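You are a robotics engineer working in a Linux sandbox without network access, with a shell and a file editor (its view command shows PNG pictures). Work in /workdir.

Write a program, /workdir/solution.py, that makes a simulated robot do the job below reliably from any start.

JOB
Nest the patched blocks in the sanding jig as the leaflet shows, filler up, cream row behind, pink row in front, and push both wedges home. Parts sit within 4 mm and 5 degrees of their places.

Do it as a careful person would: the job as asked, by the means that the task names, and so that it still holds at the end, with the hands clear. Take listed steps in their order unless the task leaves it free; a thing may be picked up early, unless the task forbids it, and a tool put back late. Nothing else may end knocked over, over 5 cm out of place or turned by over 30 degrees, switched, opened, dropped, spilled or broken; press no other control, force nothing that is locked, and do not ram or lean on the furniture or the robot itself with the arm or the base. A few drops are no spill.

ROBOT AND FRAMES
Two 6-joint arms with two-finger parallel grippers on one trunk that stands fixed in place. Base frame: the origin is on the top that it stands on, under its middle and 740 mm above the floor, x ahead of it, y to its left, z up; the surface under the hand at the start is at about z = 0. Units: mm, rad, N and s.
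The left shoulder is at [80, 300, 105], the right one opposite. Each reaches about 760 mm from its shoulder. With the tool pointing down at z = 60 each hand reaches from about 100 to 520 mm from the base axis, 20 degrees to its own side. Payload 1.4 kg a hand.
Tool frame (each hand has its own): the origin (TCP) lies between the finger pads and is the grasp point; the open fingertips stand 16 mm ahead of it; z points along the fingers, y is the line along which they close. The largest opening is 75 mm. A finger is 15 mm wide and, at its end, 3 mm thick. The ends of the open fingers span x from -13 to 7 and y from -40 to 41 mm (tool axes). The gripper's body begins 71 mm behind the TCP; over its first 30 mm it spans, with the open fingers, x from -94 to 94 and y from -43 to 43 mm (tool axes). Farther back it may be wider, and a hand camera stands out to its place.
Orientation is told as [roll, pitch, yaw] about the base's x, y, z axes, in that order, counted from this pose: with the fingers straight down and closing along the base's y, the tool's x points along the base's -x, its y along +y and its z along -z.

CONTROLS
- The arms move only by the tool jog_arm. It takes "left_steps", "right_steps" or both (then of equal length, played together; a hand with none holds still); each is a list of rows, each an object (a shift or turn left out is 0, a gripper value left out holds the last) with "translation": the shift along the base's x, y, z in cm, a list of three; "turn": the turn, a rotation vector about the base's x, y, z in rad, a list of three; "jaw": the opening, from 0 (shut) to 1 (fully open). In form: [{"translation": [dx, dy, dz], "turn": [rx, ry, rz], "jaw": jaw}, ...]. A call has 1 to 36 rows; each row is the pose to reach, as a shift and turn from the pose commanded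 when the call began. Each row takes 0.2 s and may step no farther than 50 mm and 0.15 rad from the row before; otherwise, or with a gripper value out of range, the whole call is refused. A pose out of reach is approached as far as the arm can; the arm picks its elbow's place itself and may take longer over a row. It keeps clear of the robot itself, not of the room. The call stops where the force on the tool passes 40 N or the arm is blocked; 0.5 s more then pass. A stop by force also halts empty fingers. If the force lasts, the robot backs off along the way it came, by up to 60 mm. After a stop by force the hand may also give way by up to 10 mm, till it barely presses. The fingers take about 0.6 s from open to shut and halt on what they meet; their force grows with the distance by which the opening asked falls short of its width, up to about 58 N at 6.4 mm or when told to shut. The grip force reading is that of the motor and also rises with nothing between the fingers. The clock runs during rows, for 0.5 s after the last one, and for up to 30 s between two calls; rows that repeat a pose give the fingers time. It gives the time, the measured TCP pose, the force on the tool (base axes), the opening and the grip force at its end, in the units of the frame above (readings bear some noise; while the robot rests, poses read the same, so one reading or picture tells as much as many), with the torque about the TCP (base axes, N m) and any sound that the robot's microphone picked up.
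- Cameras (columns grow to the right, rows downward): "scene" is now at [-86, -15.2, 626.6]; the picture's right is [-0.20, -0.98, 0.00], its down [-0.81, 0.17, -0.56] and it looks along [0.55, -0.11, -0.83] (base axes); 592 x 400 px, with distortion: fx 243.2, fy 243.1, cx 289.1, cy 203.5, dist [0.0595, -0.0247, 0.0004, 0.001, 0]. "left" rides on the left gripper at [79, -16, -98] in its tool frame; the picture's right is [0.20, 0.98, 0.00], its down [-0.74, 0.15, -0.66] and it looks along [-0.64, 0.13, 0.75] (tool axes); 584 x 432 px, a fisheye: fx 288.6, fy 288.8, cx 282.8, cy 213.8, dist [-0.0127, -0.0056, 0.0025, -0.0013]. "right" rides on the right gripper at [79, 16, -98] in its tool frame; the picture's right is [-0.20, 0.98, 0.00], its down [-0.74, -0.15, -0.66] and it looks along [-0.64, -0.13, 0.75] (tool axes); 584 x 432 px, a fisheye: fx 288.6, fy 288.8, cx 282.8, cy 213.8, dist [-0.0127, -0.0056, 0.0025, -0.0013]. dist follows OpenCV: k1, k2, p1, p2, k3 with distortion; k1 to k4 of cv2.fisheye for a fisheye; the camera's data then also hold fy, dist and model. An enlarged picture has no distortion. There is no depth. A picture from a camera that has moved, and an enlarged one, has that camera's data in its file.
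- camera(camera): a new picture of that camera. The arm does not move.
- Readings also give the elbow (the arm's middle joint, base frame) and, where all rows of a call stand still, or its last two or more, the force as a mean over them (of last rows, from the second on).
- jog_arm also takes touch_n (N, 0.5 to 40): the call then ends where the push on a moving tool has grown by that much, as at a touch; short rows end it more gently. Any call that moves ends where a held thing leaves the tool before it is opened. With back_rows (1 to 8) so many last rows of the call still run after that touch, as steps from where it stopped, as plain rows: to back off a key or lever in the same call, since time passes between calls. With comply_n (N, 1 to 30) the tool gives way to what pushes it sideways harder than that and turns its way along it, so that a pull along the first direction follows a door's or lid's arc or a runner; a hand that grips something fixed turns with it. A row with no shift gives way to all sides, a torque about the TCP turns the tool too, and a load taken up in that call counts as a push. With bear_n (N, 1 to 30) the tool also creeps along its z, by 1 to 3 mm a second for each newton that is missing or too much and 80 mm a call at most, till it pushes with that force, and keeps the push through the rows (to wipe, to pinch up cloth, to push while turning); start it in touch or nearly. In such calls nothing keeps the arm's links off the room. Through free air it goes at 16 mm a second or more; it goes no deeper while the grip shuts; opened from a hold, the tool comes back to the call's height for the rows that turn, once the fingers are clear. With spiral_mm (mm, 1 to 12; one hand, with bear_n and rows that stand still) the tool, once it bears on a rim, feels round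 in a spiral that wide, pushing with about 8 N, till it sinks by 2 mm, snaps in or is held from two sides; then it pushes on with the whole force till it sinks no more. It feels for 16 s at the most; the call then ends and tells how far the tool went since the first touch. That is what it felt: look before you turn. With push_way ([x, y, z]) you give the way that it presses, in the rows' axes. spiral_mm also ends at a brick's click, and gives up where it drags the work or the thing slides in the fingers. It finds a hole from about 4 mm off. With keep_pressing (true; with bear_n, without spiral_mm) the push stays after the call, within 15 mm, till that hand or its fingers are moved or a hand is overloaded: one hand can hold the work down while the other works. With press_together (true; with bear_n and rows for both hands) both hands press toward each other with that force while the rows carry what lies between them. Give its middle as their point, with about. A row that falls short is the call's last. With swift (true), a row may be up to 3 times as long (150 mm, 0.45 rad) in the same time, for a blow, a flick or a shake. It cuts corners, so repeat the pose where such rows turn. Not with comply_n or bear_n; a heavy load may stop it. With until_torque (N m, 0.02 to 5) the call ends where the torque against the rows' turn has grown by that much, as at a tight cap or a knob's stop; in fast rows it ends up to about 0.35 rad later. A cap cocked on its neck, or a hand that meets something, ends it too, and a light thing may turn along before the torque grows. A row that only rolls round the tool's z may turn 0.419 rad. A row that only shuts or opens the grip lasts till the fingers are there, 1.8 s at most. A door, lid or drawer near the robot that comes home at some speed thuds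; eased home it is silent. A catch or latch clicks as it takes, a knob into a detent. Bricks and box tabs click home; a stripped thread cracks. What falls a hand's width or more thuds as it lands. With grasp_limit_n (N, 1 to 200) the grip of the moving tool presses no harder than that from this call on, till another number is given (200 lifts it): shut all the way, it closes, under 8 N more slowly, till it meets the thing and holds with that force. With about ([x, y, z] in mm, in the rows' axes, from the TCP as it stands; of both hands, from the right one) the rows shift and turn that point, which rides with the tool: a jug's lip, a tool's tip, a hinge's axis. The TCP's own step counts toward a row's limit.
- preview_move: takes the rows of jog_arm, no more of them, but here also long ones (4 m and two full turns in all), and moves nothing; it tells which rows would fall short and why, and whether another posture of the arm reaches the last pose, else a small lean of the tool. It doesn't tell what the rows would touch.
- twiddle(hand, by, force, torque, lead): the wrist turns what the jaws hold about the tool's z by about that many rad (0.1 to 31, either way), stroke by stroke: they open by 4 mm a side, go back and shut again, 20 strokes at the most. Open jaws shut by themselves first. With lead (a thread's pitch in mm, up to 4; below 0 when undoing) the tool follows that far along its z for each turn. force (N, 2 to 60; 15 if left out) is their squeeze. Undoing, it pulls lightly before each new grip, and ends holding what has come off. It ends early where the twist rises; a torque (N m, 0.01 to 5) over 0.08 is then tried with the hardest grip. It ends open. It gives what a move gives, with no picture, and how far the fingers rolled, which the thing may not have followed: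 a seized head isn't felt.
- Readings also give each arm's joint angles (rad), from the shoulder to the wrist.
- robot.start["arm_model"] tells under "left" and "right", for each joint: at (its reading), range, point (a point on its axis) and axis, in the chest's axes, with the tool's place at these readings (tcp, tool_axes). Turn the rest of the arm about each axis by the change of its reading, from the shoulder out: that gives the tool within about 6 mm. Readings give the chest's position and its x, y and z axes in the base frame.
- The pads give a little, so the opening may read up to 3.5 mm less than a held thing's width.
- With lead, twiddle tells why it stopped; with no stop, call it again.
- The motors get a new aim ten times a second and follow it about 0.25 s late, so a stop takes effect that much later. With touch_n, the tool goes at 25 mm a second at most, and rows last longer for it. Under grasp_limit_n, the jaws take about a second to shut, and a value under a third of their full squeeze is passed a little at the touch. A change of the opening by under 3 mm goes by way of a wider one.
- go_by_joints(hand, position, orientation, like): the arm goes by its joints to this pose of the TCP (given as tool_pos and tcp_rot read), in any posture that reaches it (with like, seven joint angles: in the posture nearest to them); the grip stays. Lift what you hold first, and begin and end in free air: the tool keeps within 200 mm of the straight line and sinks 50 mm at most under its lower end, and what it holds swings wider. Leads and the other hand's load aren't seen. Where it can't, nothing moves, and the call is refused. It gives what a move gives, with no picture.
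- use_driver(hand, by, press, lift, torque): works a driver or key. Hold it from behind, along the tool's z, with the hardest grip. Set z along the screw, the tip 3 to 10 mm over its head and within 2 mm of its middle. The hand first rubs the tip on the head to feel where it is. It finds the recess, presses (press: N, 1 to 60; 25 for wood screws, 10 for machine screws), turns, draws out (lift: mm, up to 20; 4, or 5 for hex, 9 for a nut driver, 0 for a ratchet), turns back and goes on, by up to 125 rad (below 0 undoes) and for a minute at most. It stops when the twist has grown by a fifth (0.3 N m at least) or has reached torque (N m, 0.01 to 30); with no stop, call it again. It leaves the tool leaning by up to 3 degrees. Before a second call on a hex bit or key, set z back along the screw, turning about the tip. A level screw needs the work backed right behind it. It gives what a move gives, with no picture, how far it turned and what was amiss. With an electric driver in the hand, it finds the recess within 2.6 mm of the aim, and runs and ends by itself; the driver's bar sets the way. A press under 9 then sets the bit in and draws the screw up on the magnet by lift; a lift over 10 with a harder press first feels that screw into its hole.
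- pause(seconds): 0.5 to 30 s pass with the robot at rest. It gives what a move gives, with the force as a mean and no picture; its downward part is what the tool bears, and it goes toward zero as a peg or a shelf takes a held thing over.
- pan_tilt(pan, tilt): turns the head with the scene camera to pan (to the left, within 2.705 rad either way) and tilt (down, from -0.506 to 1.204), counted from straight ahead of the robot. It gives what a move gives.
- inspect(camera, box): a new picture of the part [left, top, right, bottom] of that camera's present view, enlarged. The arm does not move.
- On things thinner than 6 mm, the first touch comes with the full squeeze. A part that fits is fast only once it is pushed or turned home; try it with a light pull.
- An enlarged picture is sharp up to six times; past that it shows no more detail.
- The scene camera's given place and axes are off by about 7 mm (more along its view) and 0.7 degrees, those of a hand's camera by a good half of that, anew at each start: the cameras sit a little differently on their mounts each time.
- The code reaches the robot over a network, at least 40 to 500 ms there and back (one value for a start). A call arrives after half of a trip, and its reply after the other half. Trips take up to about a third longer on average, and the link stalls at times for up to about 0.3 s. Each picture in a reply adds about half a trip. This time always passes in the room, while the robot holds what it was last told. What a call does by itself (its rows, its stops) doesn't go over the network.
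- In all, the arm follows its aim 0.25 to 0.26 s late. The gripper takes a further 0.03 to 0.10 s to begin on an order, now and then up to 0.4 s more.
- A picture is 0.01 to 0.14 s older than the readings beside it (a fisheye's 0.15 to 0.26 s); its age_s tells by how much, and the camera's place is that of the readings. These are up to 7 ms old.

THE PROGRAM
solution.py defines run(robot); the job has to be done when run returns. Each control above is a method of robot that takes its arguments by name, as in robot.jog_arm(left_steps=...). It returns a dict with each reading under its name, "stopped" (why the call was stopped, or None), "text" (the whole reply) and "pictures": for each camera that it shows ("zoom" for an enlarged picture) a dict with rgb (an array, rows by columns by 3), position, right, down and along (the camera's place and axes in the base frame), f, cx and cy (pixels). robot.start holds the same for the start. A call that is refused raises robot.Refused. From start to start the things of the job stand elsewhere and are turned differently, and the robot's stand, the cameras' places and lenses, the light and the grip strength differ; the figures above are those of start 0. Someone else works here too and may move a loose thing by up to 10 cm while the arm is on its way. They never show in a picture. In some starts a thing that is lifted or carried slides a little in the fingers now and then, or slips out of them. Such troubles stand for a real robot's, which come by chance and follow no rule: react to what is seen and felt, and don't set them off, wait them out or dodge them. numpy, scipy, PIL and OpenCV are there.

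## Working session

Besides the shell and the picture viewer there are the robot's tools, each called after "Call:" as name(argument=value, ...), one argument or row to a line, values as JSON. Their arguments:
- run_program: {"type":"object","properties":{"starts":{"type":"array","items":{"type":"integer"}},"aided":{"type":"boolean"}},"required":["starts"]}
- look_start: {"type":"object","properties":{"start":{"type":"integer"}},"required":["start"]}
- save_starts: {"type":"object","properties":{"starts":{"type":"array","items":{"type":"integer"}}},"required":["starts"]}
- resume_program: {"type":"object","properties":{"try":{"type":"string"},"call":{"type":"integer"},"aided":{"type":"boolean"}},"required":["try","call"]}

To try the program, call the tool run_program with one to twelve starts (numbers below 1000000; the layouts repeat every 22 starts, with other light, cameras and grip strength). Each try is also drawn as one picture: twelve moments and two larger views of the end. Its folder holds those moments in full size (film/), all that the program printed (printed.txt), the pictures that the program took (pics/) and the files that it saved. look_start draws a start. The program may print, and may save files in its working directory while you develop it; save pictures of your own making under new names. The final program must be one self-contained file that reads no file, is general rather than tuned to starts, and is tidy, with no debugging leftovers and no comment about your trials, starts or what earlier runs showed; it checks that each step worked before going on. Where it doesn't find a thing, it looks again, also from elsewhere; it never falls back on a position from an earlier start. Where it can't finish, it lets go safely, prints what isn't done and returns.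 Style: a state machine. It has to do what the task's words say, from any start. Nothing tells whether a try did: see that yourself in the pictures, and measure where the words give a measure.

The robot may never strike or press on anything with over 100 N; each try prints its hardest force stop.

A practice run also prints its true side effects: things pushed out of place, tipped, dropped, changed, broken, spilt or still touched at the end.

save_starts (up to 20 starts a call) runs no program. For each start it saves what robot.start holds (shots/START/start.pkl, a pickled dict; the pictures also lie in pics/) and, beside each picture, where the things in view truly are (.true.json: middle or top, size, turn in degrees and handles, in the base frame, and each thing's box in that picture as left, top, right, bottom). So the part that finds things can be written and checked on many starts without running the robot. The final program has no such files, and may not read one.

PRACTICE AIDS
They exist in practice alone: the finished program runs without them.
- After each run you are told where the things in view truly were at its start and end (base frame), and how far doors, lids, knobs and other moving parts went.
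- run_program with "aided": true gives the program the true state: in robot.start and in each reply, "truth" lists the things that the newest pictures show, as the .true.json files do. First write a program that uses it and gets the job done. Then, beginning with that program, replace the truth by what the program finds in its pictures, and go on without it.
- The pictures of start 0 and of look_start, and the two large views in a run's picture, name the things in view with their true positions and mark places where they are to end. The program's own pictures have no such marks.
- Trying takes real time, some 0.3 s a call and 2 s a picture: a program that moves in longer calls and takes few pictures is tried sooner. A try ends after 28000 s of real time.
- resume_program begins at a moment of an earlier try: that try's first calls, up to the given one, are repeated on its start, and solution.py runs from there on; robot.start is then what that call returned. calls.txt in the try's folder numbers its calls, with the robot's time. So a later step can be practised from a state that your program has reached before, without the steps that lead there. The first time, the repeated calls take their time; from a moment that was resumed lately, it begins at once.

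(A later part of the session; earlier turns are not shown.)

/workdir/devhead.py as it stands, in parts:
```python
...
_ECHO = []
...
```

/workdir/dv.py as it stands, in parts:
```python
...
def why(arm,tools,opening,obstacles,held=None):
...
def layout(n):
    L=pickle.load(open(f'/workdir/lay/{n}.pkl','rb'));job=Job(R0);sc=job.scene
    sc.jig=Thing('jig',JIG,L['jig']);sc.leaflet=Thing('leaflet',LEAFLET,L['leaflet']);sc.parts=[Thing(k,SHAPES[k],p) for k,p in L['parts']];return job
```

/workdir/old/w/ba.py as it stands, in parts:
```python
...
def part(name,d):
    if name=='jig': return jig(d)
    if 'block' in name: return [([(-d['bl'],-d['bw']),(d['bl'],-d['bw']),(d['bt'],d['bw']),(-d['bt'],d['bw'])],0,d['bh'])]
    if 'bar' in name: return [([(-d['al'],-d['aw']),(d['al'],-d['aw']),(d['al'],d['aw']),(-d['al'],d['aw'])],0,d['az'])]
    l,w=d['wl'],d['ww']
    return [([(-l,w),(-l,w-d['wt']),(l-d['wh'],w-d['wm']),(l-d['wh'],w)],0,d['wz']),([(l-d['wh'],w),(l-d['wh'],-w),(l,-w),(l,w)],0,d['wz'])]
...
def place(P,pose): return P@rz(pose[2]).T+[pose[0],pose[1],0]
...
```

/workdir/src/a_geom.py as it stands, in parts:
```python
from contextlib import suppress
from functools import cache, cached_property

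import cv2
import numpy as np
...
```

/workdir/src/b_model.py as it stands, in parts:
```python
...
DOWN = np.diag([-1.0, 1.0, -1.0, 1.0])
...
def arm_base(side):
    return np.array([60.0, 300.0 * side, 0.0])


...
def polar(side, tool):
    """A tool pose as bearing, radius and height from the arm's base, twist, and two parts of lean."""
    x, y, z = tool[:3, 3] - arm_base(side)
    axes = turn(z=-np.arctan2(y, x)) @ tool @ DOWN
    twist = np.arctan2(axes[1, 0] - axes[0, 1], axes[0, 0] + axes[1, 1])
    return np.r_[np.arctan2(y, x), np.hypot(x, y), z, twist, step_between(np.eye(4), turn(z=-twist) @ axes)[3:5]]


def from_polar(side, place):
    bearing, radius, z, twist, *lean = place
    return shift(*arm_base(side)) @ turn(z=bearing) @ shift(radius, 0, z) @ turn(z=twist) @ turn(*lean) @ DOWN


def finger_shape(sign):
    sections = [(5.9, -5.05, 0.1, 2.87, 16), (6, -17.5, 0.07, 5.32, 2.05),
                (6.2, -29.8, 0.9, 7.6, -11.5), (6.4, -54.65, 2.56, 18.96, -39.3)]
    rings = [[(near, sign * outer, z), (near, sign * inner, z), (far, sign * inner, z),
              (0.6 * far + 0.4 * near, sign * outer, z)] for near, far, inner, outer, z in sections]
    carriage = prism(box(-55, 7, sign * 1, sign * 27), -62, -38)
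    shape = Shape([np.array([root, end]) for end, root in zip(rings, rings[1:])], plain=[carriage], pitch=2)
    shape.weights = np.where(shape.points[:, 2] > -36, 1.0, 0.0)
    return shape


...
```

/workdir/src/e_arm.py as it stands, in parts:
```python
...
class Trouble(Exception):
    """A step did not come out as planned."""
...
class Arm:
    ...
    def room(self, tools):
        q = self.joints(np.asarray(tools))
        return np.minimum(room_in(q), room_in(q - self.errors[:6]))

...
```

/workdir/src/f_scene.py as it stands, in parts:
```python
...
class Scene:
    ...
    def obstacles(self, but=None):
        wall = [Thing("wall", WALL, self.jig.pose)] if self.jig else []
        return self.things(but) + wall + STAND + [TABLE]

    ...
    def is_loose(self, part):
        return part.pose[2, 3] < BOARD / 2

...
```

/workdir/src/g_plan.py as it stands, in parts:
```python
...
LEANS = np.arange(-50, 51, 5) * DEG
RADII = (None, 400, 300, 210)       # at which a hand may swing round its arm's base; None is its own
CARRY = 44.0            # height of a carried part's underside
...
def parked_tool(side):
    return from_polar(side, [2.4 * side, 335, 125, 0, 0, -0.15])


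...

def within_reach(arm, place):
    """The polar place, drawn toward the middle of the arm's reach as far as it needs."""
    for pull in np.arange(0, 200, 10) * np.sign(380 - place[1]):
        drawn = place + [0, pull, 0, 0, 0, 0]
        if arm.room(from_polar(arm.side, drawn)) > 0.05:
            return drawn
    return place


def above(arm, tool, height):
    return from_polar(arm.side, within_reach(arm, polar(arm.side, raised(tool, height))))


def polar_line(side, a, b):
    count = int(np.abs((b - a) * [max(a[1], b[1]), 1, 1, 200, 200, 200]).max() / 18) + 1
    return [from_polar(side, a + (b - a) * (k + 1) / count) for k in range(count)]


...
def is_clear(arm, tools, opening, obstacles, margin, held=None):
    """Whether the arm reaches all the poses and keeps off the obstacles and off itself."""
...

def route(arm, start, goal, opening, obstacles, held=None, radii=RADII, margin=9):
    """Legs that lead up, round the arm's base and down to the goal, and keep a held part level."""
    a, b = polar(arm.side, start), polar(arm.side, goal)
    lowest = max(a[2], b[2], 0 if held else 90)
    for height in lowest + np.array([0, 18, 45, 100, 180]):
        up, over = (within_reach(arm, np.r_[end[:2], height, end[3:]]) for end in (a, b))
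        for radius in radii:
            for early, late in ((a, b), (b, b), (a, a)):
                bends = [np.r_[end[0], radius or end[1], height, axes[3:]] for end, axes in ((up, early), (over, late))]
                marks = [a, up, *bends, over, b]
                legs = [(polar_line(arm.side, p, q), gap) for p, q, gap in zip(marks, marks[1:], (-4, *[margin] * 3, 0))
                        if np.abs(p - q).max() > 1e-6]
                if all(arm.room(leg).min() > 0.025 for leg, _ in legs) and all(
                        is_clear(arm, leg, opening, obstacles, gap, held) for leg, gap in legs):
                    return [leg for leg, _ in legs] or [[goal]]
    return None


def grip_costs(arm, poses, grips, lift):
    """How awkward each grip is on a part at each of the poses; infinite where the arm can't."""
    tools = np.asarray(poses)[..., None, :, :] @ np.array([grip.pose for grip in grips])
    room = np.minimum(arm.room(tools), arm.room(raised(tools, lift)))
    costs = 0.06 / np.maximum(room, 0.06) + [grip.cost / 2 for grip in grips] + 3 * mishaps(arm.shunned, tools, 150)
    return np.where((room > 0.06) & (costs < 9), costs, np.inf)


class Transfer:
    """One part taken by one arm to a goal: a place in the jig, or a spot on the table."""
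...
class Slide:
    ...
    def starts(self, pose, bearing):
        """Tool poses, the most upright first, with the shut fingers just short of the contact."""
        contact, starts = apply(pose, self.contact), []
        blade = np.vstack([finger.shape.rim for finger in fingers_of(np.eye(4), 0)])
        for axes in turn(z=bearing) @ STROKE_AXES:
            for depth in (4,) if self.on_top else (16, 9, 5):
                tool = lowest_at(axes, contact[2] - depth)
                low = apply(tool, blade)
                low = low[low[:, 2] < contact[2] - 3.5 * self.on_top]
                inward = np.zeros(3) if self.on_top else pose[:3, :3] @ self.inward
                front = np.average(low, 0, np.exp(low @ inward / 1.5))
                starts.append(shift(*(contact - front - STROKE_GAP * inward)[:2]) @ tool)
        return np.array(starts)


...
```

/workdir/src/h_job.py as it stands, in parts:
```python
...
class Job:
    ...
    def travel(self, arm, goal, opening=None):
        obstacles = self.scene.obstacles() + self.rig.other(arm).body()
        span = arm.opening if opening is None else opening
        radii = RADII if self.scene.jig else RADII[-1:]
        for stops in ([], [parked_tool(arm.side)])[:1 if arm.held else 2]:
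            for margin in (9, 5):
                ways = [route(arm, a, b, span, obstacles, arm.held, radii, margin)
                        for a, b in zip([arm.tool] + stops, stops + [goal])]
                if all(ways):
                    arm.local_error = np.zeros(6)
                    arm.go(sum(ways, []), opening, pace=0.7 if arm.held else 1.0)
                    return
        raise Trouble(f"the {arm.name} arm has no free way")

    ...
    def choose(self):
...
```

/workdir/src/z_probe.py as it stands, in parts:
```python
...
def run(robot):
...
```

```bash
cd /workdir && sed -i 's/        return part.pose\[2, 3\] < BOARD \/ 2/        return bool(part.pose[2, 3] < BOARD \/ 2)/' src/f_scene.py && (timeout 550 python3 t_plan.py 0 7 15 10 2 3 4 > /tmp/p1.txt 2>&1 &  timeout 550 python3 t_plan.py 5 19 16 8 9 11 > /tmp/p2.txt 2>&1; wait); cat /tmp/p1.txt /tmp/p2.txt
```

```text
0 23 5 bR-10 cL5 cL-20 cR5 cR5 cR15 cL-25 pR5 pR-5 pL-5 pL-10 pL-15 pR-5 bR-5 pushr wR0 pushr SLIDEw(544>522,turn26,len34,lean19,z8) SwL-30 wR0 pushr
7 20 4 bR0 cR-5 cR-10 cR25 cR-5 cR0 cR0 pR-5 pR0 pL-30 pR0 pR-5 pR0 bR0 pushr wR-10 pushr SLIDEw(559>459,turn27,len104,lean19,z15) wR-10 pushr
Traceback (most recent call last):
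  File "/workdir/t_plan.py", line 8, in <module>
    try: s=job.choose()
           ~~~~~~~~~~^^
  File "/workdir/src/h_job.py", line 156, in choose
    move = next(filter(None, map(planner.easing, parts)), None)
  File "/workdir/src/g_plan.py", line 379, in easing
    return next(filter(None, map(self.stroke, [part] + blockers)), None)
  File "/workdir/src/g_plan.py", line 392, in stroke
    if stroke := self.stroke_for(part, slides[k], STROKE_LENGTHS[gains[k].argmax()]):
                 ~~~~~~~~~~~~~~~^^^^^^^^^^^^^^^^^^^^^^^^^^^^^^^^^^^^^^^^^^^^^^^^^^^^
  File "/workdir/src/g_plan.py", line 399, in stroke_for
    starts = slide.starts(part.pose, polar(arm.side, part.pose @ DOWN)[0])
  File "/workdir/src/g_plan.py", line 191, in starts
    front = np.average(low, 0, np.exp(low @ inward / 1.5))
ZeroDivisionError: Weights sum to zero, can't be normalized
5 27 5 bR-5 cL-30 cR10 cR10~5 cR-20 cR-10 ScL-5 cR5 pR0 pR-5 pL-15 pR-10 pR-20 pR0 bR0 pushr wR-20 pushr SLIDEw(526>429,turn10,len104,lean20,z7) SwL0 wR0 pushr
Traceback (most recent call last):
  File "/workdir/t_plan.py", line 8, in <module>
    try: s=job.choose()
           ~~~~~~~~~~^^
  File "/workdir/src/h_job.py", line 156, in choose
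    move = next(filter(None, map(planner.easing, parts)), None)
  File "/workdir/src/g_plan.py", line 379, in easing
    return next(filter(None, map(self.stroke, [part] + blockers)), None)
  File "/workdir/src/g_plan.py", line 392, in stroke
    if stroke := self.stroke_for(part, slides[k], STROKE_LENGTHS[gains[k].argmax()]):
                 ~~~~~~~~~~~~~~~^^^^^^^^^^^^^^^^^^^^^^^^^^^^^^^^^^^^^^^^^^^^^^^^^^^^
  File "/workdir/src/g_plan.py", line 399, in stroke_for
    starts = slide.starts(part.pose, polar(arm.side, part.pose @ DOWN)[0])
  File "/workdir/src/g_plan.py", line 191, in starts
    front = np.average(low, 0, np.exp(low @ inward / 1.5))
ZeroDivisionError: Weights sum to zero, can't be normalized
```

```bash
cd /workdir && sed -i 's|np.exp(low @ inward / 1.5))|np.exp((low - low.mean(0)) @ inward / 1.5))|' src/g_plan.py && (timeout 570 python3 t_plan.py 15 10 2 3 4 > /tmp/p1.txt 2>&1 &  timeout 570 python3 t_plan.py 19 16 8 9 11 > /tmp/p2.txt 2>&1; wait); cat /tmp/p1.txt /tmp/p2.txt
```

```text
/workdir/src/g_plan.py:191: RuntimeWarning: Mean of empty slice.
  front = np.average(low, 0, np.exp((low - low.mean(0)) @ inward / 1.5))
numpy/_core/_methods.py:136: RuntimeWarning: invalid value encountered in divide
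  ret = um.true_divide(
Traceback (most recent call last):
  File "/workdir/t_plan.py", line 8, in <module>
    try: s=job.choose()
           ~~~~~~~~~~^^
  File "/workdir/src/h_job.py", line 156, in choose
    move = next(filter(None, map(planner.easing, parts)), None)
  File "/workdir/src/g_plan.py", line 379, in easing
    return next(filter(None, map(self.stroke, [part] + blockers)), None)
  File "/workdir/src/g_plan.py", line 392, in stroke
    if stroke := self.stroke_for(part, slides[k], STROKE_LENGTHS[gains[k].argmax()]):
                 ~~~~~~~~~~~~~~~^^^^^^^^^^^^^^^^^^^^^^^^^^^^^^^^^^^^^^^^^^^^^^^^^^^^
  File "/workdir/src/g_plan.py", line 399, in stroke_for
    starts = slide.starts(part.pose, polar(arm.side, part.pose @ DOWN)[0])
  File "/workdir/src/g_plan.py", line 191, in starts
    front = np.average(low, 0, np.exp((low - low.mean(0)) @ inward / 1.5))
ZeroDivisionError: Weights sum to zero, can't be normalized
/workdir/src/g_plan.py:191: RuntimeWarning: Mean of empty slice.
  front = np.average(low, 0, np.exp((low - low.mean(0)) @ inward / 1.5))
numpy/_core/_methods.py:136: RuntimeWarning: invalid value encountered in divide
  ret = um.true_divide(
Traceback (most recent call last):
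  File "/workdir/t_plan.py", line 8, in <module>
    try: s=job.choose()
           ~~~~~~~~~~^^
  File "/workdir/src/h_job.py", line 156, in choose
    move = next(filter(None, map(planner.easing, parts)), None)
  File "/workdir/src/g_plan.py", line 379, in easing
    return next(filter(None, map(self.stroke, [part] + blockers)), None)
  File "/workdir/src/g_plan.py", line 392, in stroke
    if stroke := self.stroke_for(part, slides[k], STROKE_LENGTHS[gains[k].argmax()]):
                 ~~~~~~~~~~~~~~~^^^^^^^^^^^^^^^^^^^^^^^^^^^^^^^^^^^^^^^^^^^^^^^^^^^^
  File "/workdir/src/g_plan.py", line 399, in stroke_for
    starts = slide.starts(part.pose, polar(arm.side, part.pose @ DOWN)[0])
  File "/workdir/src/g_plan.py", line 191, in starts
    front = np.average(low, 0, np.exp((low - low.mean(0)) @ inward / 1.5))
ZeroDivisionError: Weights sum to zero, can't be normalized
```

```bash
cd /workdir && sed -i 's|low = low\[low\[:, 2\] < contact\[2\] - 3.5 \* self.on_top\]|low = low[low[:, 2] < (low[:, 2].min() + 1 if self.on_top else contact[2])]|' src/g_plan.py && (timeout 570 python3 t_plan.py 15 10 2 3 4 > /tmp/p1.txt 2>&1 &  timeout 570 python3 t_plan.py 19 16 8 9 11 > /tmp/p2.txt 2>&1; wait); cat /tmp/p1.txt /tmp/p2.txt
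```

```text
19 519 111 bR10 cL-10 ScL0 cL-15 ScR-5 cR35 ScR-20 cR30 SpR-10 SLIDEc(718>718,turn36,len35,lean50,z26) SLIDEc(718>619,turn0,len104,lean50,z27) ScR-40 cR30 ScR5!!route cL-25 pR10 SpR0 pR10 SpR-40 pR0 pL-15 SLIDEp(627>594,turn14,len45,lean40,z14) pR-35 !!pink[[-244.0, 416.0, 95.0]] bR0 pushr wL-35 pushr SLIDEw(673>653,turn36,len44,lean45,z18) SLIDEw(653>597,turn-7,len99,lean40,z18) !!wedge[[-91.0, -300.0, -69.0]] pushr
```

```bash
cd /workdir && pgrep -fa t_plan; cat > t_prof.py <<'EOF'
from dv import *
import cProfile,pstats
job=layout(sys.argv[1]);sc=job.scene;devhead._ECHO.clear()
def go():
    t0=time.time()
    for it in range(60):
        t1=time.time()
        try: s=job.choose()
        except Trouble as e:
            print('TROUBLE',e,round(time.time()-t1));pickle.dump(dict(jig=sc.jig.pose,leaflet=sc.leaflet.pose,parts=[(p.kind,p.pose) for p in sc.parts]),open('lay/stuck%s.pkl'%sys.argv[1],'wb'));return
        if s==job.review:break
        m=job.move;a=m.arm;R=lambda p:round(np.linalg.norm(p[:3,3]-arm_base(a.side)))
        print(s.__name__,job.place.name,m.part.kind,R(m.part.pose),getattr(m,'place',None) is not None,'%.0fs'%(time.time()-t1),flush=True)
        if s==job.push: m.part.pose=sc.jig.pose@job.place.pose;job.pushed.add(job.place)
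        elif s==job.slide: m.part.pose=m.expected
        else: m.part.pose=m.goal if not m.place or m.place.push else sc.jig.pose@m.place.pose
        if time.time()-t0>float(sys.argv[2]): break
cProfile.run('go()','/tmp/prof'+sys.argv[1])
pstats.Stats('/tmp/prof'+sys.argv[1]).sort_stats('cumtime').print_stats(22)
EOF
(timeout 500 python3 t_prof.py 15 250 > /tmp/p1.txt 2>&1 &  timeout 500 python3 t_prof.py 19 300 > /tmp/p2.txt 2>&1; wait); cut -c1-150 /tmp/p1.txt /tmp/p2.txt | grep -v '^$'
```

```text
approach middle bar bar 246 True 1s
approach cream block 1 from the left cream 379 False 26s
approach cream block 1 from the left cream 370 True 1s
approach cream block 2 from the left cream 224 True 5s
approach cream block 6 from the left cream 206 True 0s
approach cream block 5 from the left cream 431 False 5s
approach cream block 5 from the left cream 317 True 2s
slide cream block 4 from the left cream 596 False 9s
approach cream block 4 from the left cream 582 False 4s
approach cream block 4 from the left cream 330 True 1s
approach cream block 3 from the left pink 579 False 2s
slide cream block 3 from the left cream 674 False 2s
approach cream block 3 from the left cream 607 False 7s
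approach cream block 3 from the left cream 305 True 1s
approach pink block 6 from the left pink 324 True 2s
approach pink block 5 from the left pink 335 True 18s
approach pink block 1 from the left pink 298 True 18s
slide pink block 2 from the left pink 583 False 163s
Mon Dec 21 21:59:40 2026    /tmp/prof15
         28838342 function calls (28835731 primitive calls) in 267.351 seconds
   Ordered by: cumulative time
   List reduced from 307 to 22 due to restriction <22>
   ncalls  tottime  percall  cumtime  percall filename:lineno(function)
        1    0.000    0.000  267.453  267.453 {built-in method builtins.exec}
        1    0.000    0.000  267.452  267.452 <string>:1(<module>)
        1    0.001    0.001  267.452  267.452 /workdir/t_prof.py:4(go)
       18    0.003    0.000  267.445   14.858 /workdir/src/h_job.py:130(choose)
      157    0.933    0.006  211.502    1.347 /workdir/src/g_plan.py:100(route)
  367/363    0.002    0.000  199.827    0.550 {built-in method builtins.next}
       84    0.007    0.000  166.957    1.988 /workdir/src/g_plan.py:243(can_carry)
      102    0.006    0.000  164.858    1.616 /workdir/src/g_plan.py:227(can_come)
       16    0.030    0.002  143.258    8.954 /workdir/src/g_plan.py:285(staged)
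     5373    0.704    0.000  137.463    0.026 /workdir/src/g_plan.py:82(is_clear)
8504/6221    0.101    0.000  130.840    0.021 {built-in method builtins.all}
       71    0.001    0.000  128.885    1.815 /workdir/src/g_plan.py:270(direct)
       99    0.002    0.000  128.182    1.295 /workdir/src/g_plan.py:272(<genexpr>)
     5029    0.143    0.000  118.363    0.024 /workdir/src/g_plan.py:112(<genexpr>)
    31211   22.181    0.001  109.586    0.004 /workdir/src/a_geom.py:241(clearance)
       33    0.001    0.000   78.426    2.377 /workdir/src/g_plan.py:316(leads_on)
    19529    6.678    0.000   72.623    0.004 /workdir/src/g_plan.py:67(polar_line)
        5    0.001    0.000   70.767   14.153 /workdir/src/g_plan.py:369(easing)
        4    0.014    0.003   68.643   17.161 /workdir/src/g_plan.py:381(stroke)
   374384   18.356    0.000   68.527    0.000 /workdir/src/b_model.py:128(from_polar)
       92    0.066    0.001   61.810    0.672 /workdir/src/g_plan.py:397(stroke_for)
  1418894    9.907    0.000   48.725    0.000 /workdir/src/a_geom.py:21(turn)
approach middle bar bar 295 True 1s
approach cream block 1 from the left cream 302 True 1s
approach cream block 2 from the left cream 187 False 4s
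approach cream block 2 from the left cream 256 True 2s
approach cream block 6 from the left cream 410 False 5s
approach cream block 6 from the left cream 350 True 1s
approach cream block 5 from the left cream 525 False 30s
approach cream block 5 from the left cream 361 True 1s
approach cream block 4 from the left pink 469 False 30s
slide cream block 4 from the left cream 718 False 30s
slide cream block 4 from the left cream 719 False 27s
approach cream block 4 from the left cream 619 False 31s
approach cream block 4 from the left cream 361 True 2s
approach cream block 3 from the left cream 276 False 27s
approach cream block 3 from the left cream 338 True 2s
approach pink block 6 from the left pink 410 True 1s
approach pink block 5 from the left pink 351 False 6s
approach pink block 5 from the left pink 309 True 2s
approach pink block 1 from the left pink 606 False 104s
Mon Dec 21 22:00:18 2026    /tmp/prof19
         36742091 function calls (36740132 primitive calls) in 305.669 seconds
   Ordered by: cumulative time
   List reduced from 307 to 22 due to restriction <22>
   ncalls  tottime  percall  cumtime  percall filename:lineno(function)
        1    0.000    0.000  305.808  305.808 {built-in method builtins.exec}
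        1    0.000    0.000  305.808  305.808 <string>:1(<module>)
        1    0.001    0.001  305.808  305.808 /workdir/t_prof.py:4(go)
       19    0.004    0.000  305.804   16.095 /workdir/src/h_job.py:130(choose)
       20    0.068    0.003  271.877   13.594 /workdir/src/g_plan.py:285(staged)
      143    0.015    0.000  218.932    1.531 /workdir/src/g_plan.py:243(can_carry)
      252    1.267    0.005  218.425    0.867 /workdir/src/g_plan.py:100(route)
  506/501    0.002    0.000  209.623    0.418 {built-in method builtins.next}
      194    0.004    0.000  196.103    1.011 /workdir/src/g_plan.py:270(direct)
      235    0.003    0.000  194.200    0.826 /workdir/src/g_plan.py:272(<genexpr>)
      150    0.002    0.000  179.538    1.197 /workdir/src/g_plan.py:316(leads_on)
      145    0.007    0.000  135.156    0.932 /workdir/src/g_plan.py:227(can_come)
     6206    0.809    0.000  134.319    0.022 /workdir/src/g_plan.py:82(is_clear)
9540/7928    0.091    0.000  114.908    0.014 {built-in method builtins.all}
    41488   20.091    0.000  103.176    0.002 /workdir/src/a_geom.py:241(clearance)
     3328    0.123    0.000   97.289    0.029 /workdir/src/g_plan.py:112(<genexpr>)
    26794    8.681    0.000   94.078    0.004 /workdir/src/g_plan.py:67(polar_line)
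   495308   23.983    0.000   89.597    0.000 /workdir/src/b_model.py:128(from_polar)
  1879405   12.868    0.000   64.109    0.000 /workdir/src/a_geom.py:21(turn)
  1655063   44.842    0.000   44.842    0.000 {method 'reduce' of 'numpy.ufunc' objects}
     1315    0.151    0.000   41.283    0.031 /workdir/src/g_plan.py:230(can_pick)
      304    0.011    0.000   36.224    0.119 /workdir/src/g_plan.py:271(<genexpr>)
```

```bash
cd /workdir && python3 - <<'EOF'
p='src/b_model.py';t=open(p).read()
a=t.index('def from_polar(side, place):');b=t.index('def finger_shape')
t=t[:a]+'''def from_polar(side, places):
    """The tool poses for one or many polar places."""
    bearing, radius, z, twist, *lean = np.asarray(places, float).T
    tools = np.zeros(bearing.shape + (4, 4)) + DOWN
    axes = Rotation.from_rotvec(np.multiply.outer(bearing + twist, [0, 0, 1])) * Rotation.from_rotvec(
        np.transpose([*lean, 0 * z]))
    tools[..., :3, :3] = axes.as_matrix() @ DOWN[:3, :3]
    tools[..., :3, 3] = arm_base(side) + np.transpose([radius * np.cos(bearing), radius * np.sin(bearing), z])
    return tools


'''+t[b:]
open(p,'w').write(t)
p='src/g_plan.py';t=open(p).read()
a=t.index('def within_reach(arm, place):');b=t.index('def above(')
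t=t[:a]+'''def within_reach(arm, place):
    """The polar place, drawn toward the middle of the arm's reach as far as it needs."""
    drawn = place + np.outer(np.arange(0, 200, 10) * np.sign(380 - place[1]), [0, 1, 0, 0, 0, 0])
    return drawn[np.argmax(arm.room(from_polar(arm.side, drawn)) > 0.05)]


'''+t[b:]
t=t.replace("return [from_polar(side, a + (b - a) * (k + 1) / count) for k in range(count)]","return list(from_polar(side, np.linspace(a, b, count + 1)[1:]))")
a=t.index('def route(');b=t.index('def grip_costs(')
t=t[:a]+'''def route(arm, start, goal, opening, obstacles, held=None, radii=RADII, margin=9):
    """Legs that lead up, round the arm's base and down to the goal, and keep a held part level."""
    @cache
    def leg(p, q):
        return polar_line(arm.side, np.array(p), np.array(q))

    @cache
    def is_free(p, q, gap):
        return p == q or is_clear(arm, leg(p, q)[:-1 if q == b else None] or [goal], opening, obstacles, gap, held)

    a, b = tuple(polar(arm.side, start)), tuple(polar(arm.side, goal))
    lowest = max(a[2], b[2], 0 if held else 90)
    for height in lowest + np.array([0, 18, 45, 100, 180]):
        up, over = (tuple(within_reach(arm, np.r_[end[:2], height, end[3:]])) for end in (a, b))
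        if not is_free(a, up, -4) or not is_free(over, b, 0):
            continue
        for radius in radii:
            for early, late in ((a, b), (b, b), (a, a)):
                marks = [up, (a[0], radius or up[1], height, *early[3:]), (b[0], radius or over[1], height, *late[3:]), over]
                spans = list(zip(marks, marks[1:]))
                if all(arm.room(leg(*span)).min() > 0.025 for span in spans) and all(
                        is_free(*span, margin) for span in spans):
                    return [leg(p, q) for p, q in [(a, up), *spans, (over, b)] if p != q] or [[goal]]
    return None


'''+t[b:]
t=t.replace("return p == q or is_clear(arm, leg(p, q)[:-1 if q == b else None] or [goal], opening, obstacles, gap, held)","return p == q or is_clear(arm, leg(p, q), opening, obstacles, gap, held)")
open(p,'w').write(t)
EOF
cat > t_route.py <<'EOF'
from dv import *
import g_plan
job=layout(sys.argv[1]);sc=job.scene;devhead._ECHO.clear()
orig=g_plan.route;seen=set()
def route2(arm,start,goal,opening,obstacles,held=None,*a,**k):
    t=time.time();r=orig(arm,start,goal,opening,obstacles,held,*a,**k)
    if not r:
        A,B=polar(arm.side,start),polar(arm.side,goal);key=(arm.name,tuple(A.round(1)),tuple(B.round(1)))
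        if key not in seen:
            seen.add(key);h=max(A[2],B[2],0 if held else 90)
            print('  FAIL %.1fs'%(time.time()-t),arm.name,bool(held),A,B)
            for E in (A,B):
                up=within_reach(arm,np.r_[E[:2],h+18,E[3:]]);print('      ',round(up[1]),why(arm,polar_line(arm.side,up,E),opening,obstacles,held))
    return r
g_plan.route=route2
t0=time.time()
for it in range(60):
    t1=time.time()
    try: s=job.choose()
    except Trouble as e:
        print('TROUBLE',e,round(time.time()-t1));break
    if s==job.review:break
    m=job.move;a=m.arm;R=lambda p:round(np.linalg.norm(p[:3,3]-arm_base(a.side)))
    print(s.__name__,job.place.name,m.part.kind,R(m.part.pose),getattr(m,'place',None) is not None,'%.0fs'%(time.time()-t1),flush=True)
    if s==job.push: m.part.pose=sc.jig.pose@job.place.pose;job.pushed.add(job.place)
    elif s==job.slide: m.part.pose=m.expected
    else: m.part.pose=m.goal if not m.place or m.place.push else sc.jig.pose@m.place.pose
    if time.time()-t0>float(sys.argv[2]): break
pickle.dump(dict(jig=sc.jig.pose,leaflet=sc.leaflet.pose,parts=[(p.kind,p.pose) for p in sc.parts]),open('lay/stuck%s.pkl'%sys.argv[1],'wb'))
EOF
(timeout 500 python3 t_route.py 15 200 > /tmp/p1.txt 2>&1 &  timeout 500 python3 t_route.py 19 200 > /tmp/p2.txt 2>&1; wait); grep -c FAIL /tmp/p1.txt /tmp/p2.txt; grep -v '^ ' /tmp/p1.txt /tmp/p2.txt -h;  grep -A2 FAIL /tmp/p1.txt | grep -v '^--' | awk '(int((NR-1)/3))%9==0' | cut -c1-170 | head -40; echo; grep -A2 FAIL /tmp/p2.txt | grep -v '^--'| awk '(int((NR-1)/3))%9==0' | cut -c1-170 | head -40
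```

```text
/tmp/p1.txt:48
/tmp/p2.txt:40
approach middle bar bar 246 True 0s
approach cream block 1 from the left cream 379 False 12s
approach cream block 1 from the left cream 370 True 1s
approach cream block 2 from the left cream 224 True 3s
approach cream block 6 from the left cream 206 True 0s
approach cream block 5 from the left cream 431 False 4s
approach cream block 5 from the left cream 317 True 1s
slide cream block 4 from the left cream 596 False 7s
approach cream block 4 from the left cream 582 False 3s
approach cream block 4 from the left cream 330 True 1s
approach cream block 3 from the left pink 579 False 2s
slide cream block 3 from the left cream 674 False 2s
approach cream block 3 from the left cream 607 False 3s
approach cream block 3 from the left cream 305 True 1s
approach pink block 6 from the left pink 324 True 1s
approach pink block 5 from the left pink 335 True 11s
approach pink block 1 from the left pink 298 True 11s
slide pink block 2 from the left pink 583 False 97s
approach pink block 2 from the left pink 494 True 1s
slide pink block 3 from the left pink 725 False 110s
approach middle bar bar 295 True 1s
approach cream block 1 from the left cream 302 True 1s
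approach cream block 2 from the left cream 187 False 3s
approach cream block 2 from the left cream 256 True 1s
approach cream block 6 from the left cream 410 False 3s
approach cream block 6 from the left cream 350 True 1s
approach cream block 5 from the left cream 525 False 16s
approach cream block 5 from the left cream 361 True 1s
approach cream block 4 from the left pink 469 False 17s
slide cream block 4 from the left cream 718 False 14s
slide cream block 4 from the left cream 719 False 13s
approach cream block 4 from the left cream 619 False 15s
approach cream block 4 from the left cream 361 True 1s
approach cream block 3 from the left cream 276 False 19s
approach cream block 3 from the left cream 338 True 1s
approach pink block 6 from the left pink 410 True 1s
approach pink block 5 from the left pink 351 False 4s
approach pink block 5 from the left pink 309 True 1s
approach pink block 1 from the left pink 606 False 59s
approach pink block 1 from the left pink 328 True 1s
approach pink block 2 from the left pink 203 True 1s
slide pink block 3 from the left pink 627 False 74s
  FAIL 0.2s left True [ -1.13 376.89  83.14   2.11   0.     0.44] [ -0.26 543.67  96.14  -2.1   -0.     0.44]
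       377 ['room 0.21', 'self 20.0']
       534 ['room 0.10', 'self 20.0']
  FAIL 0.2s left True [ -0.04 330.14  83.26   1.34   0.     0.35] [ -0.43 501.2   96.26  -1.93  -0.     0.35]
       330 ['room 0.17', 'self 20.0']
       491 ['room 0.10', 'cream-cream 9.0', 'cream-cream 9.0', 'self 20.0']
  FAIL 0.4s left True [ -1.4  341.64  82.88   1.13  -0.     0.09] [ -0.29 470.99  95.88  -2.07  -0.     0.09]
       342 ['room 0.21', 'self 20.0']
       461 ['room 0.10', 'pink-pink 9.0', 'self 20.0']
  FAIL 2.2s right False [ -2.4  335.   125.     0.     0.    -0.15] [  1.58 210.79  78.78  -0.     0.    -0.17]
       335 ['room 0.18', 'self 20.0']
       211 ['room 0.34', 'palm-mast 6.6', 'link2-mast 16.8', 'link3-mast 14.7', 'self 20.0']
  FAIL 2.2s right False [ -2.4  335.   125.     0.     0.    -0.15] [  1.57 216.35  78.78   0.01   0.    -0.17]
       335 ['room 0.18', 'self 20.0']
       216 ['room 0.35', 'palm-mast 8.9', 'link3-mast 17.1', 'self 20.0']
  FAIL 3.3s left False [  2.4  335.   125.    -0.    -0.    -0.15] [ -1.41 339.53  82.5   -2.     0.    -0.  ]
       335 ['room 0.18', 'self 20.0']
       340 ['room 0.19', 'palm-mast 8.8', 'self 20.0']

  FAIL 0.2s right True [ -0.55 348.92  82.5   -1.8   -0.     0.61] [  0.32 547.98  95.5    2.04  -0.     0.61]
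       349 ['room 0.39', 'self 20.0']
       548 ['room 0.11', 'self 20.0']
  FAIL 0.2s right True [  1.18 282.61  82.88  -1.96   0.     0.52] [  0.49 510.15  95.88   1.86  -0.     0.52]
       283 ['room 0.48', 'self 20.0']
       500 ['room 0.08', 'cream-cream 9.0', 'self 20.0']
  FAIL 3.8s right False [ -2.4  335.   125.     0.     0.    -0.15] [  1.36 275.92  75.    -1.72   0.     0.  ]
       335 ['room 0.18', 'self 20.0']
       276 ['room 0.22', 'camera-mast 9.8', 'self 20.0']
  FAIL 0.4s left False [  2.4  335.   125.    -0.    -0.    -0.15] [ -1.64 214.2   75.76   0.94  -0.     0.35]
       335 ['room 0.18', 'self 20.0']
       214 ['room 0.04', 'finger-mast 12.2', 'camera-mast 4.7', 'self 20.0']
  FAIL 1.8s left False [  2.4  335.   125.    -0.    -0.    -0.15] [ -1.65 210.37  78.26   1.57  -0.17  -0.  ]
       335 ['room 0.18', 'self 20.0']
       210 ['room 0.32', 'camera-mast 6.0', 'self 20.0']
```

```bash
cd /workdir && python3 - <<'EOF'
p='src/g_plan.py';t=open(p).read()
a=t.index('def route(');b=t.index('def grip_costs(')
t=t[:a]+'''def route(arm, start, goal, opening, obstacles, held=None, radii=RADII, margin=5):
    """Legs that lead up, round the arm's base and down to the goal; a held part stays level if it can."""
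    @cache
    def leg(p, q):
        return polar_line(arm.side, np.array(p), np.array(q))

    @cache
    def is_free(p, q, gap):
        return is_clear(arm, leg(p, q), opening, obstacles, gap, held)

    a, b = tuple(polar(arm.side, start)), tuple(polar(arm.side, goal))
    turnings = (a[3:], b[3:]), (b[3:], b[3:]), (a[3:], a[3:]), ((a[3], 0, 0), (b[3], 0, 0))
    for height in max(a[2], b[2], 0 if held else 90) + np.array([0, 18, 45, 100, 180]):
        up, over = (tuple(within_reach(arm, np.r_[end[:2], height, end[3:]])) for end in (a, b))
        if not all(is_free(*span) for span in ((over, over, margin), (up, up, margin), (a, up, -4), (over, b, 0))):
            continue
        for (early, late), radius in product(turnings, radii):
            marks = [up, (a[0], radius or up[1], height, *early), (b[0], radius or over[1], height, *late), over]
            spans = list(zip(marks, marks[1:]))
            if all(arm.room(leg(*span)).min() > 0.025 for span in spans) and all(
                    is_free(*span, margin) for span in spans):
                return [leg(p, q) for p, q in [(a, up), *spans, (over, b)] if p != q] or [[goal]]
    return None


'''+t[b:]
open(p,'w').write(t)
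p='src/a_geom.py';t=open(p).read()
t=t.replace("from functools import cache, cached_property\n","from functools import cache, cached_property\nfrom itertools import product\n")
open(p,'w').write(t)
p='src/h_job.py';t=open(p).read()
a=t.index('        for stops in ([], [parked');b=t.index('        raise Trouble(f"the {arm.name} arm has no free way")')
t=t[:a]+'''        for margin, stops in product((9, 4, 0), [[]] if arm.held else [[], [parked_tool(arm.side)]]):
            ways = [route(arm, a, b, span, obstacles, arm.held, radii, margin)
                    for a, b in zip([arm.tool] + stops, stops + [goal])]
            if all(ways):
                arm.local_error = np.zeros(6)
                arm.go(sum(ways, []), opening, pace=0.7 if arm.held else 1.0)
                return
'''+t[b:]
open(p,'w').write(t)
EOF
(timeout 550 python3 t_route.py 15 300 > /tmp/p1.txt 2>&1 &  timeout 550 python3 t_route.py 19 300 > /tmp/p2.txt 2>&1; wait); grep -c FAIL /tmp/p1.txt /tmp/p2.txt; grep -v '^ ' /tmp/p1.txt /tmp/p2.txt -h | cut -c1-70;  grep -A2 FAIL /tmp/p1.txt | grep -v '^--' | awk '(int((NR-1)/3))%9==0' | cut -c1-170 | head -24; echo; grep -A2 FAIL /tmp/p2.txt | grep -v '^--'| awk '(int((NR-1)/3))%9==0' | cut -c1-170 | head -24
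```

```text
/tmp/p1.txt:5
/tmp/p2.txt:18
approach middle bar bar 246 True 1s
approach cream block 1 from the left cream 379 True 1s
approach cream block 2 from the left cream 224 True 2s
approach cream block 6 from the left cream 206 True 1s
approach cream block 5 from the left cream 431 False 4s
approach cream block 5 from the left cream 317 True 1s
slide cream block 4 from the left cream 596 False 6s
approach cream block 4 from the left cream 582 False 3s
approach cream block 4 from the left cream 330 True 0s
approach cream block 3 from the left pink 579 False 2s
slide cream block 3 from the left cream 674 False 1s
approach cream block 3 from the left cream 607 False 2s
approach cream block 3 from the left cream 330 True 1s
approach pink block 6 from the left pink 324 True 1s
approach pink block 5 from the left pink 379 True 1s
approach pink block 1 from the left pink 335 True 1s
approach pink block 2 from the left pink 298 False 4s
approach pink block 2 from the left pink 274 True 1s
slide pink block 3 from the left pink 583 False 2s
approach pink block 3 from the left pink 494 False 3s
approach pink block 3 from the left pink 354 True 0s
slide pink block 4 from the left pink 725 False 2s
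slide pink block 4 from the left pink 668 False 2s
approach pink block 4 from the left pink 587 True 0s
approach front bar bar 178 True 0s
push front bar bar 405 False 0s
approach left wedge wedge 332 False 3s
approach left wedge wedge 337 True 0s
push left wedge wedge 391 False 0s
slide right wedge wedge 704 False 9s
slide right wedge wedge 718 False 4s
slide right wedge wedge 692 False 2s
approach right wedge wedge 594 True 0s
push right wedge wedge 348 False 0s
approach middle bar bar 295 True 1s
approach cream block 1 from the left cream 302 True 1s
approach cream block 2 from the left cream 187 False 3s
approach cream block 2 from the left cream 256 True 1s
approach cream block 6 from the left cream 410 False 2s
approach cream block 6 from the left cream 350 True 1s
approach cream block 5 from the left cream 276 True 1s
approach cream block 4 from the left cream 525 False 2s
approach cream block 4 from the left cream 328 True 0s
approach cream block 3 from the left pink 469 False 2s
slide cream block 3 from the left cream 718 False 6s
slide cream block 3 from the left cream 719 False 3s
approach cream block 3 from the left cream 619 False 2s
approach cream block 3 from the left cream 349 True 1s
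approach pink block 6 from the left pink 410 True 1s
approach pink block 5 from the left pink 351 False 4s
approach pink block 5 from the left pink 309 True 1s
approach pink block 1 from the left pink 606 False 17s
approach pink block 1 from the left pink 328 True 1s
approach pink block 2 from the left pink 203 True 0s
slide pink block 3 from the left pink 627 False 48s
approach pink block 3 from the left pink 595 True 0s
TROUBLE the pink block 4 from the left has no part within reach 47
  FAIL 0.3s left True [ -1.47 217.3   82.88   2.46  -0.     0.52] [ -0.35 518.65  95.88  -2.01  -0.     0.52]
       217 ['room 0.11', 'self 20.0']
       519 ['room 0.21', 'cream-cream 9.0', 'self 20.0']

  FAIL 0.0s right False [ -2.4  335.   125.     0.     0.    -0.15] [  0.05 355.05  83.13  -0.31   0.     0.17]
       335 ['room 0.18', 'self 20.0']
       355 ['room -0.16', 'self 20.0']
  FAIL 2.6s left False [  2.4  335.   125.    -0.    -0.    -0.15] [ -1.65 203.74  78.26   1.57  -0.17  -0.  ]
       335 ['room 0.18', 'self 20.0']
       204 ['room 0.31', 'camera-mast 12.4', 'self 20.0']
```

```bash
cd /workdir && grep -A2 FAIL /tmp/p2.txt | grep -v '^--' | cut -c1-170 | tail -51; cat > /tmp/d.py <<'EOF'
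import sys;sys.path.insert(0,'/workdir')
from dv import *
job=layout('stuck19');sc=job.scene;arm=job.rig.arms[0];ob=job.planner.obstacles(arm)
b=np.array([-1.65,203.74,78.26,1.57,-0.17,0]);a=polar(1,parked_tool(1))
for h in(125,143,170):
    over=within_reach(arm,np.r_[b[:2],h,b[3:]]);print(h,over,why(arm,[from_polar(1,over)],51,ob))
    for r in (over[1],300):
        print('  ',r,why(arm,polar_line(1,np.r_[a[0],r,h,b[3:]],np.r_[b[0],r,h,b[3:]]),51,ob))
EOF
python3 /tmp/d.py
```

```text
  FAIL 0.0s right False [ -2.4  335.   125.     0.     0.    -0.15] [  0.05 354.05  82.88  -0.31   0.     0.09]
       335 ['room 0.18', 'self 20.0']
       354 ['room -0.03', 'self 20.0']
  FAIL 0.0s left False [  2.4  335.   125.    -0.    -0.    -0.15] [ -1.65 212.98  75.63   0.95  -0.     0.17]
       335 ['room 0.18', 'self 20.0']
       213 ['room 0.13', 'finger-mast 7.3', 'palm-mast 8.4', 'camera-mast 5.2', 'self 20.0']
  FAIL 0.0s left False [  2.4  335.   125.    -0.    -0.    -0.15] [ -1.29 268.84  83.28   1.03   0.    -0.17]
       335 ['room 0.18', 'self 20.0']
       269 ['room 0.29', 'camera-mast 6.6', 'self 20.0']
  FAIL 0.0s left False [  2.4  335.   125.    -0.    -0.    -0.15] [ -1.29 270.61  83.28   1.55   0.    -0.17]
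       335 ['room 0.18', 'self 20.0']
       271 ['room 0.20', 'camera-mast 6.6', 'self 20.0']
  FAIL 0.0s left False [  2.4  335.   125.    -0.    -0.    -0.15] [ -1.64 213.59  75.76   0.95   0.     0.26]
       335 ['room 0.18', 'self 20.0']
       214 ['room 0.08', 'finger-mast 10.7', 'palm-mast 13.3', 'camera-mast 5.7', 'self 20.0']
  FAIL 0.0s right False [ -2.4  335.   125.     0.     0.    -0.15] [  1.43 368.88  82.5   -1.17   0.     0.  ]
       335 ['room 0.18', 'self 20.0']
       369 ['room 0.10', 'camera-mast 8.7', 'self 20.0']
  FAIL 0.0s left False [  2.4  335.   125.    -0.    -0.    -0.15] [ -1.64 214.2   75.76   0.94  -0.     0.35]
       335 ['room 0.18', 'self 20.0']
       214 ['room 0.04', 'finger-mast 12.2', 'camera-mast 4.7', 'self 20.0']
  FAIL 2.8s left False [  2.4  335.   125.    -0.    -0.    -0.15] [ -1.71 195.4   78.26   1.63  -0.17  -0.  ]
       335 ['room 0.18', 'self 20.0']
       195 ['room 0.29', 'self 20.0']
  FAIL 2.6s left False [  2.4  335.   125.    -0.    -0.    -0.15] [ -1.65 203.74  78.26   1.57  -0.17  -0.  ]
       335 ['room 0.18', 'self 20.0']
       204 ['room 0.31', 'camera-mast 12.4', 'self 20.0']
  FAIL 2.3s left False [  2.4  335.   125.    -0.    -0.    -0.15] [ -1.67 200.31  78.26   1.59  -0.17  -0.  ]
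       335 ['room 0.18', 'self 20.0']
       200 ['room 0.31', 'self 20.0']
  FAIL 2.3s left False [  2.4  335.   125.    -0.    -0.    -0.15] [ -1.68 198.64  78.26   1.6   -0.17  -0.  ]
       335 ['room 0.18', 'self 20.0']
       199 ['room 0.30', 'self 20.0']
  FAIL 2.6s left False [  2.4  335.   125.    -0.    -0.    -0.15] [ -1.71 199.54  78.26   1.63  -0.17  -0.  ]
       335 ['room 0.18', 'self 20.0']
       200 ['room 0.30', 'self 20.0']
  FAIL 2.4s left False [  2.4  335.   125.    -0.    -0.    -0.15] [ -1.67 204.48  78.26   1.59  -0.17  -0.  ]
       335 ['room 0.18', 'self 20.0']
       204 ['room 0.31', 'camera-mast 10.8', 'self 20.0']
  FAIL 0.0s left False [  2.4  335.   125.    -0.    -0.    -0.15] [ -1.65 210.37  78.26   1.57  -0.17  -0.  ]
       335 ['room 0.18', 'self 20.0']
       210 ['room 0.32', 'camera-mast 6.0', 'self 20.0']
  FAIL 0.0s left False [  2.4  335.   125.    -0.    -0.    -0.15] [ -1.63 209.7   78.26   1.55  -0.17  -0.  ]
       335 ['room 0.18', 'self 20.0']
       210 ['room 0.32', 'camera-mast 6.4', 'self 20.0']
  FAIL 0.0s left False [  2.4  335.   125.    -0.    -0.    -0.15] [ -1.7  207.82  78.26   1.62  -0.17  -0.  ]
       335 ['room 0.18', 'self 20.0']
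       208 ['room 0.32', 'camera-mast 8.1', 'self 20.0']
  FAIL 0.0s left False [  2.4  335.   125.    -0.    -0.    -0.15] [ -1.72 199.66  77.74  -1.51   0.17  -0.  ]
       335 ['room 0.18', 'self 20.0']
       200 ['room 0.31', 'palm-mast 7.6', 'self 20.0']
125 [ -1.65 203.74 125.     1.57  -0.17   0.  ] ['room 0.32', 'camera-mast 11.9', 'self 20.0']
   203.74 ['room 0.03', 'camera-mast -0.4', 'self 20.0']
   300 ['room 0.08', 'camera-mast -53.0', 'self 20.0']
143 [ -1.65 203.74 143.     1.57  -0.17   0.  ] ['room 0.25', 'camera-mast 11.9', 'self 20.0']
   203.74 ['room 0.03', 'camera-mast -0.4', 'self 20.0']
   300 ['room 0.08', 'camera-mast -53.0', 'self 20.0']
170 [ -1.65 203.74 170.     1.57  -0.17   0.  ] ['room 0.15', 'camera-mast 11.9', 'self 20.0']
   203.74 ['room 0.03', 'camera-mast -0.4', 'self 20.0']
   300 ['room 0.08', 'camera-mast -53.0', 'self 20.0']
```

```bash
cd /workdir && sed -i 's/RADII = (None, 400, 300, 210)       #/RADII = (None, 400, 300, 210, 170)  #/' src/g_plan.py && sed -i 's/radii = RADII if self.scene.jig else RADII\[-1:\]/radii = RADII if self.scene.jig else (210,)/' src/h_job.py && (timeout 570 python3 t_plan.py 19 10 2 3 4 > /tmp/p1.txt 2>&1 &  timeout 570 python3 t_plan.py 16 8 9 11 > /tmp/p2.txt 2>&1; wait); cat /tmp/p1.txt /tmp/p2.txt
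```

```text
19 83 17 bR10 cL-10 ScL0 cL-15 ScR-5 cR35 cR30 ScR-20 cR30 SpR-10 SLIDEc(718>718,turn36,len35,lean50,z26) SLIDEc(718>619,turn0,len104,lean50,z27) ScR-40 cL-25 pR10 SpR0 pR10 SpR-40 pR0 pL-15 SLIDEp(212>232,turn0,len80,lean10,z26) pR0 SLIDEp(627>594,turn14,len45,lean40,z14) SpR-35 pR5 bR0 pushr wL-35 pushr SLIDEw(673>653,turn36,len44,lean45,z18) SLIDEw(653>597,turn-7,len99,lean40,z18) !!wedge[[-91.0, -300.0, -69.0]] pushr
10 27 14 bR-5 cL-15 cR-20 cR0 cR5 cR-10 cL-30 pR0 pR15~5 pL-10 pL-10 pR-5 SLIDEp(136>210,turn-9,len105,lean0,z15) SpL5 pR-5 bR-5 pushr wL-15 pushr wR-10 pushr
2 10 1 bL-5~5 cL-5 cL0 cR-25 cL-15 cL-10 cL0 pL-10 pR-25 pL15 pL0 pL-20 pL-5 bL5 pushl wL-10 pushl wR-5 pushr
3 14 2 bL0 cL0 cL5 cR-15 cR-20 cR-30 cL5 pR-5 pR-10 pL5 pL10 pL-5 SpR0 pL-10 bL-5 pushl wR-10 pushl SwL-5 wR0 pushr
4 15 4 bR15 cR-20 cR-25 cR0 cR0 cR0 cR-15 pR0 pR-5 pR-5 pL-40 pR-5 pR0 bR0~5 pushr wR-15 pushr SwL-10 wR0 pushr
16 115 24 bL10 cL35 ScL-15 cL30 ScR0 cR-10 SLIDEc(220>243,turn0,len75,lean0,z27) cR-20 SpL-30 SLIDEc(629>579,turn-32,len65,lean40,z15) ScL-35 cR-30 SLIDEc(705>682,turn-31,len84,lean50,z25) SLIDEc(682>591,turn29,len105,lean55,z21) ScL-35 cL25 pR-10 pL-10 pL-30 pL15 SLIDEp(618>527,turn64,len105,lean40,z15) SpL15 pL10 SLIDEp(775>774,turn11,len14,lean70,z25) SLIDEp(774>773,turn19,len20,lean70,z25) SLIDEp(773>679,turn0,len104,lean70,z26) SLIDEp(679>588,turn29,len104,lean50,z25) pL-35 bL-5 pushl wR-30 pushl !!wedge[[52.0, 236.0, -64.0]] pushl
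8 9 1 bL-5 cL10 cL0 cR-30 cL-25 cL-10 cL0 pR-15 pR-25 pL0 pL0 pL0 pL-15 bL0 pushl wL-5 pushl wR-20 pushr
9 14 3 bL-10 cL5 cL5 cR10 cR-25 cL-35 ScR-35 cL5 pR-10 pR-15 pL5 pL-5 pL-5 pR-20 bL-5 pushl wL-10 pushl wR10 pushr
11 29 19 bL0 cL0 cL-5 cL-35 cL-10 cL-5 cL-5 pL-25 pL-10 pL-25 pL0 pL0 pL0 SLIDEb(169>256,turn2,len104,lean0,z3) bL0 pushl wL-15 pushl wR-15 pushl
```

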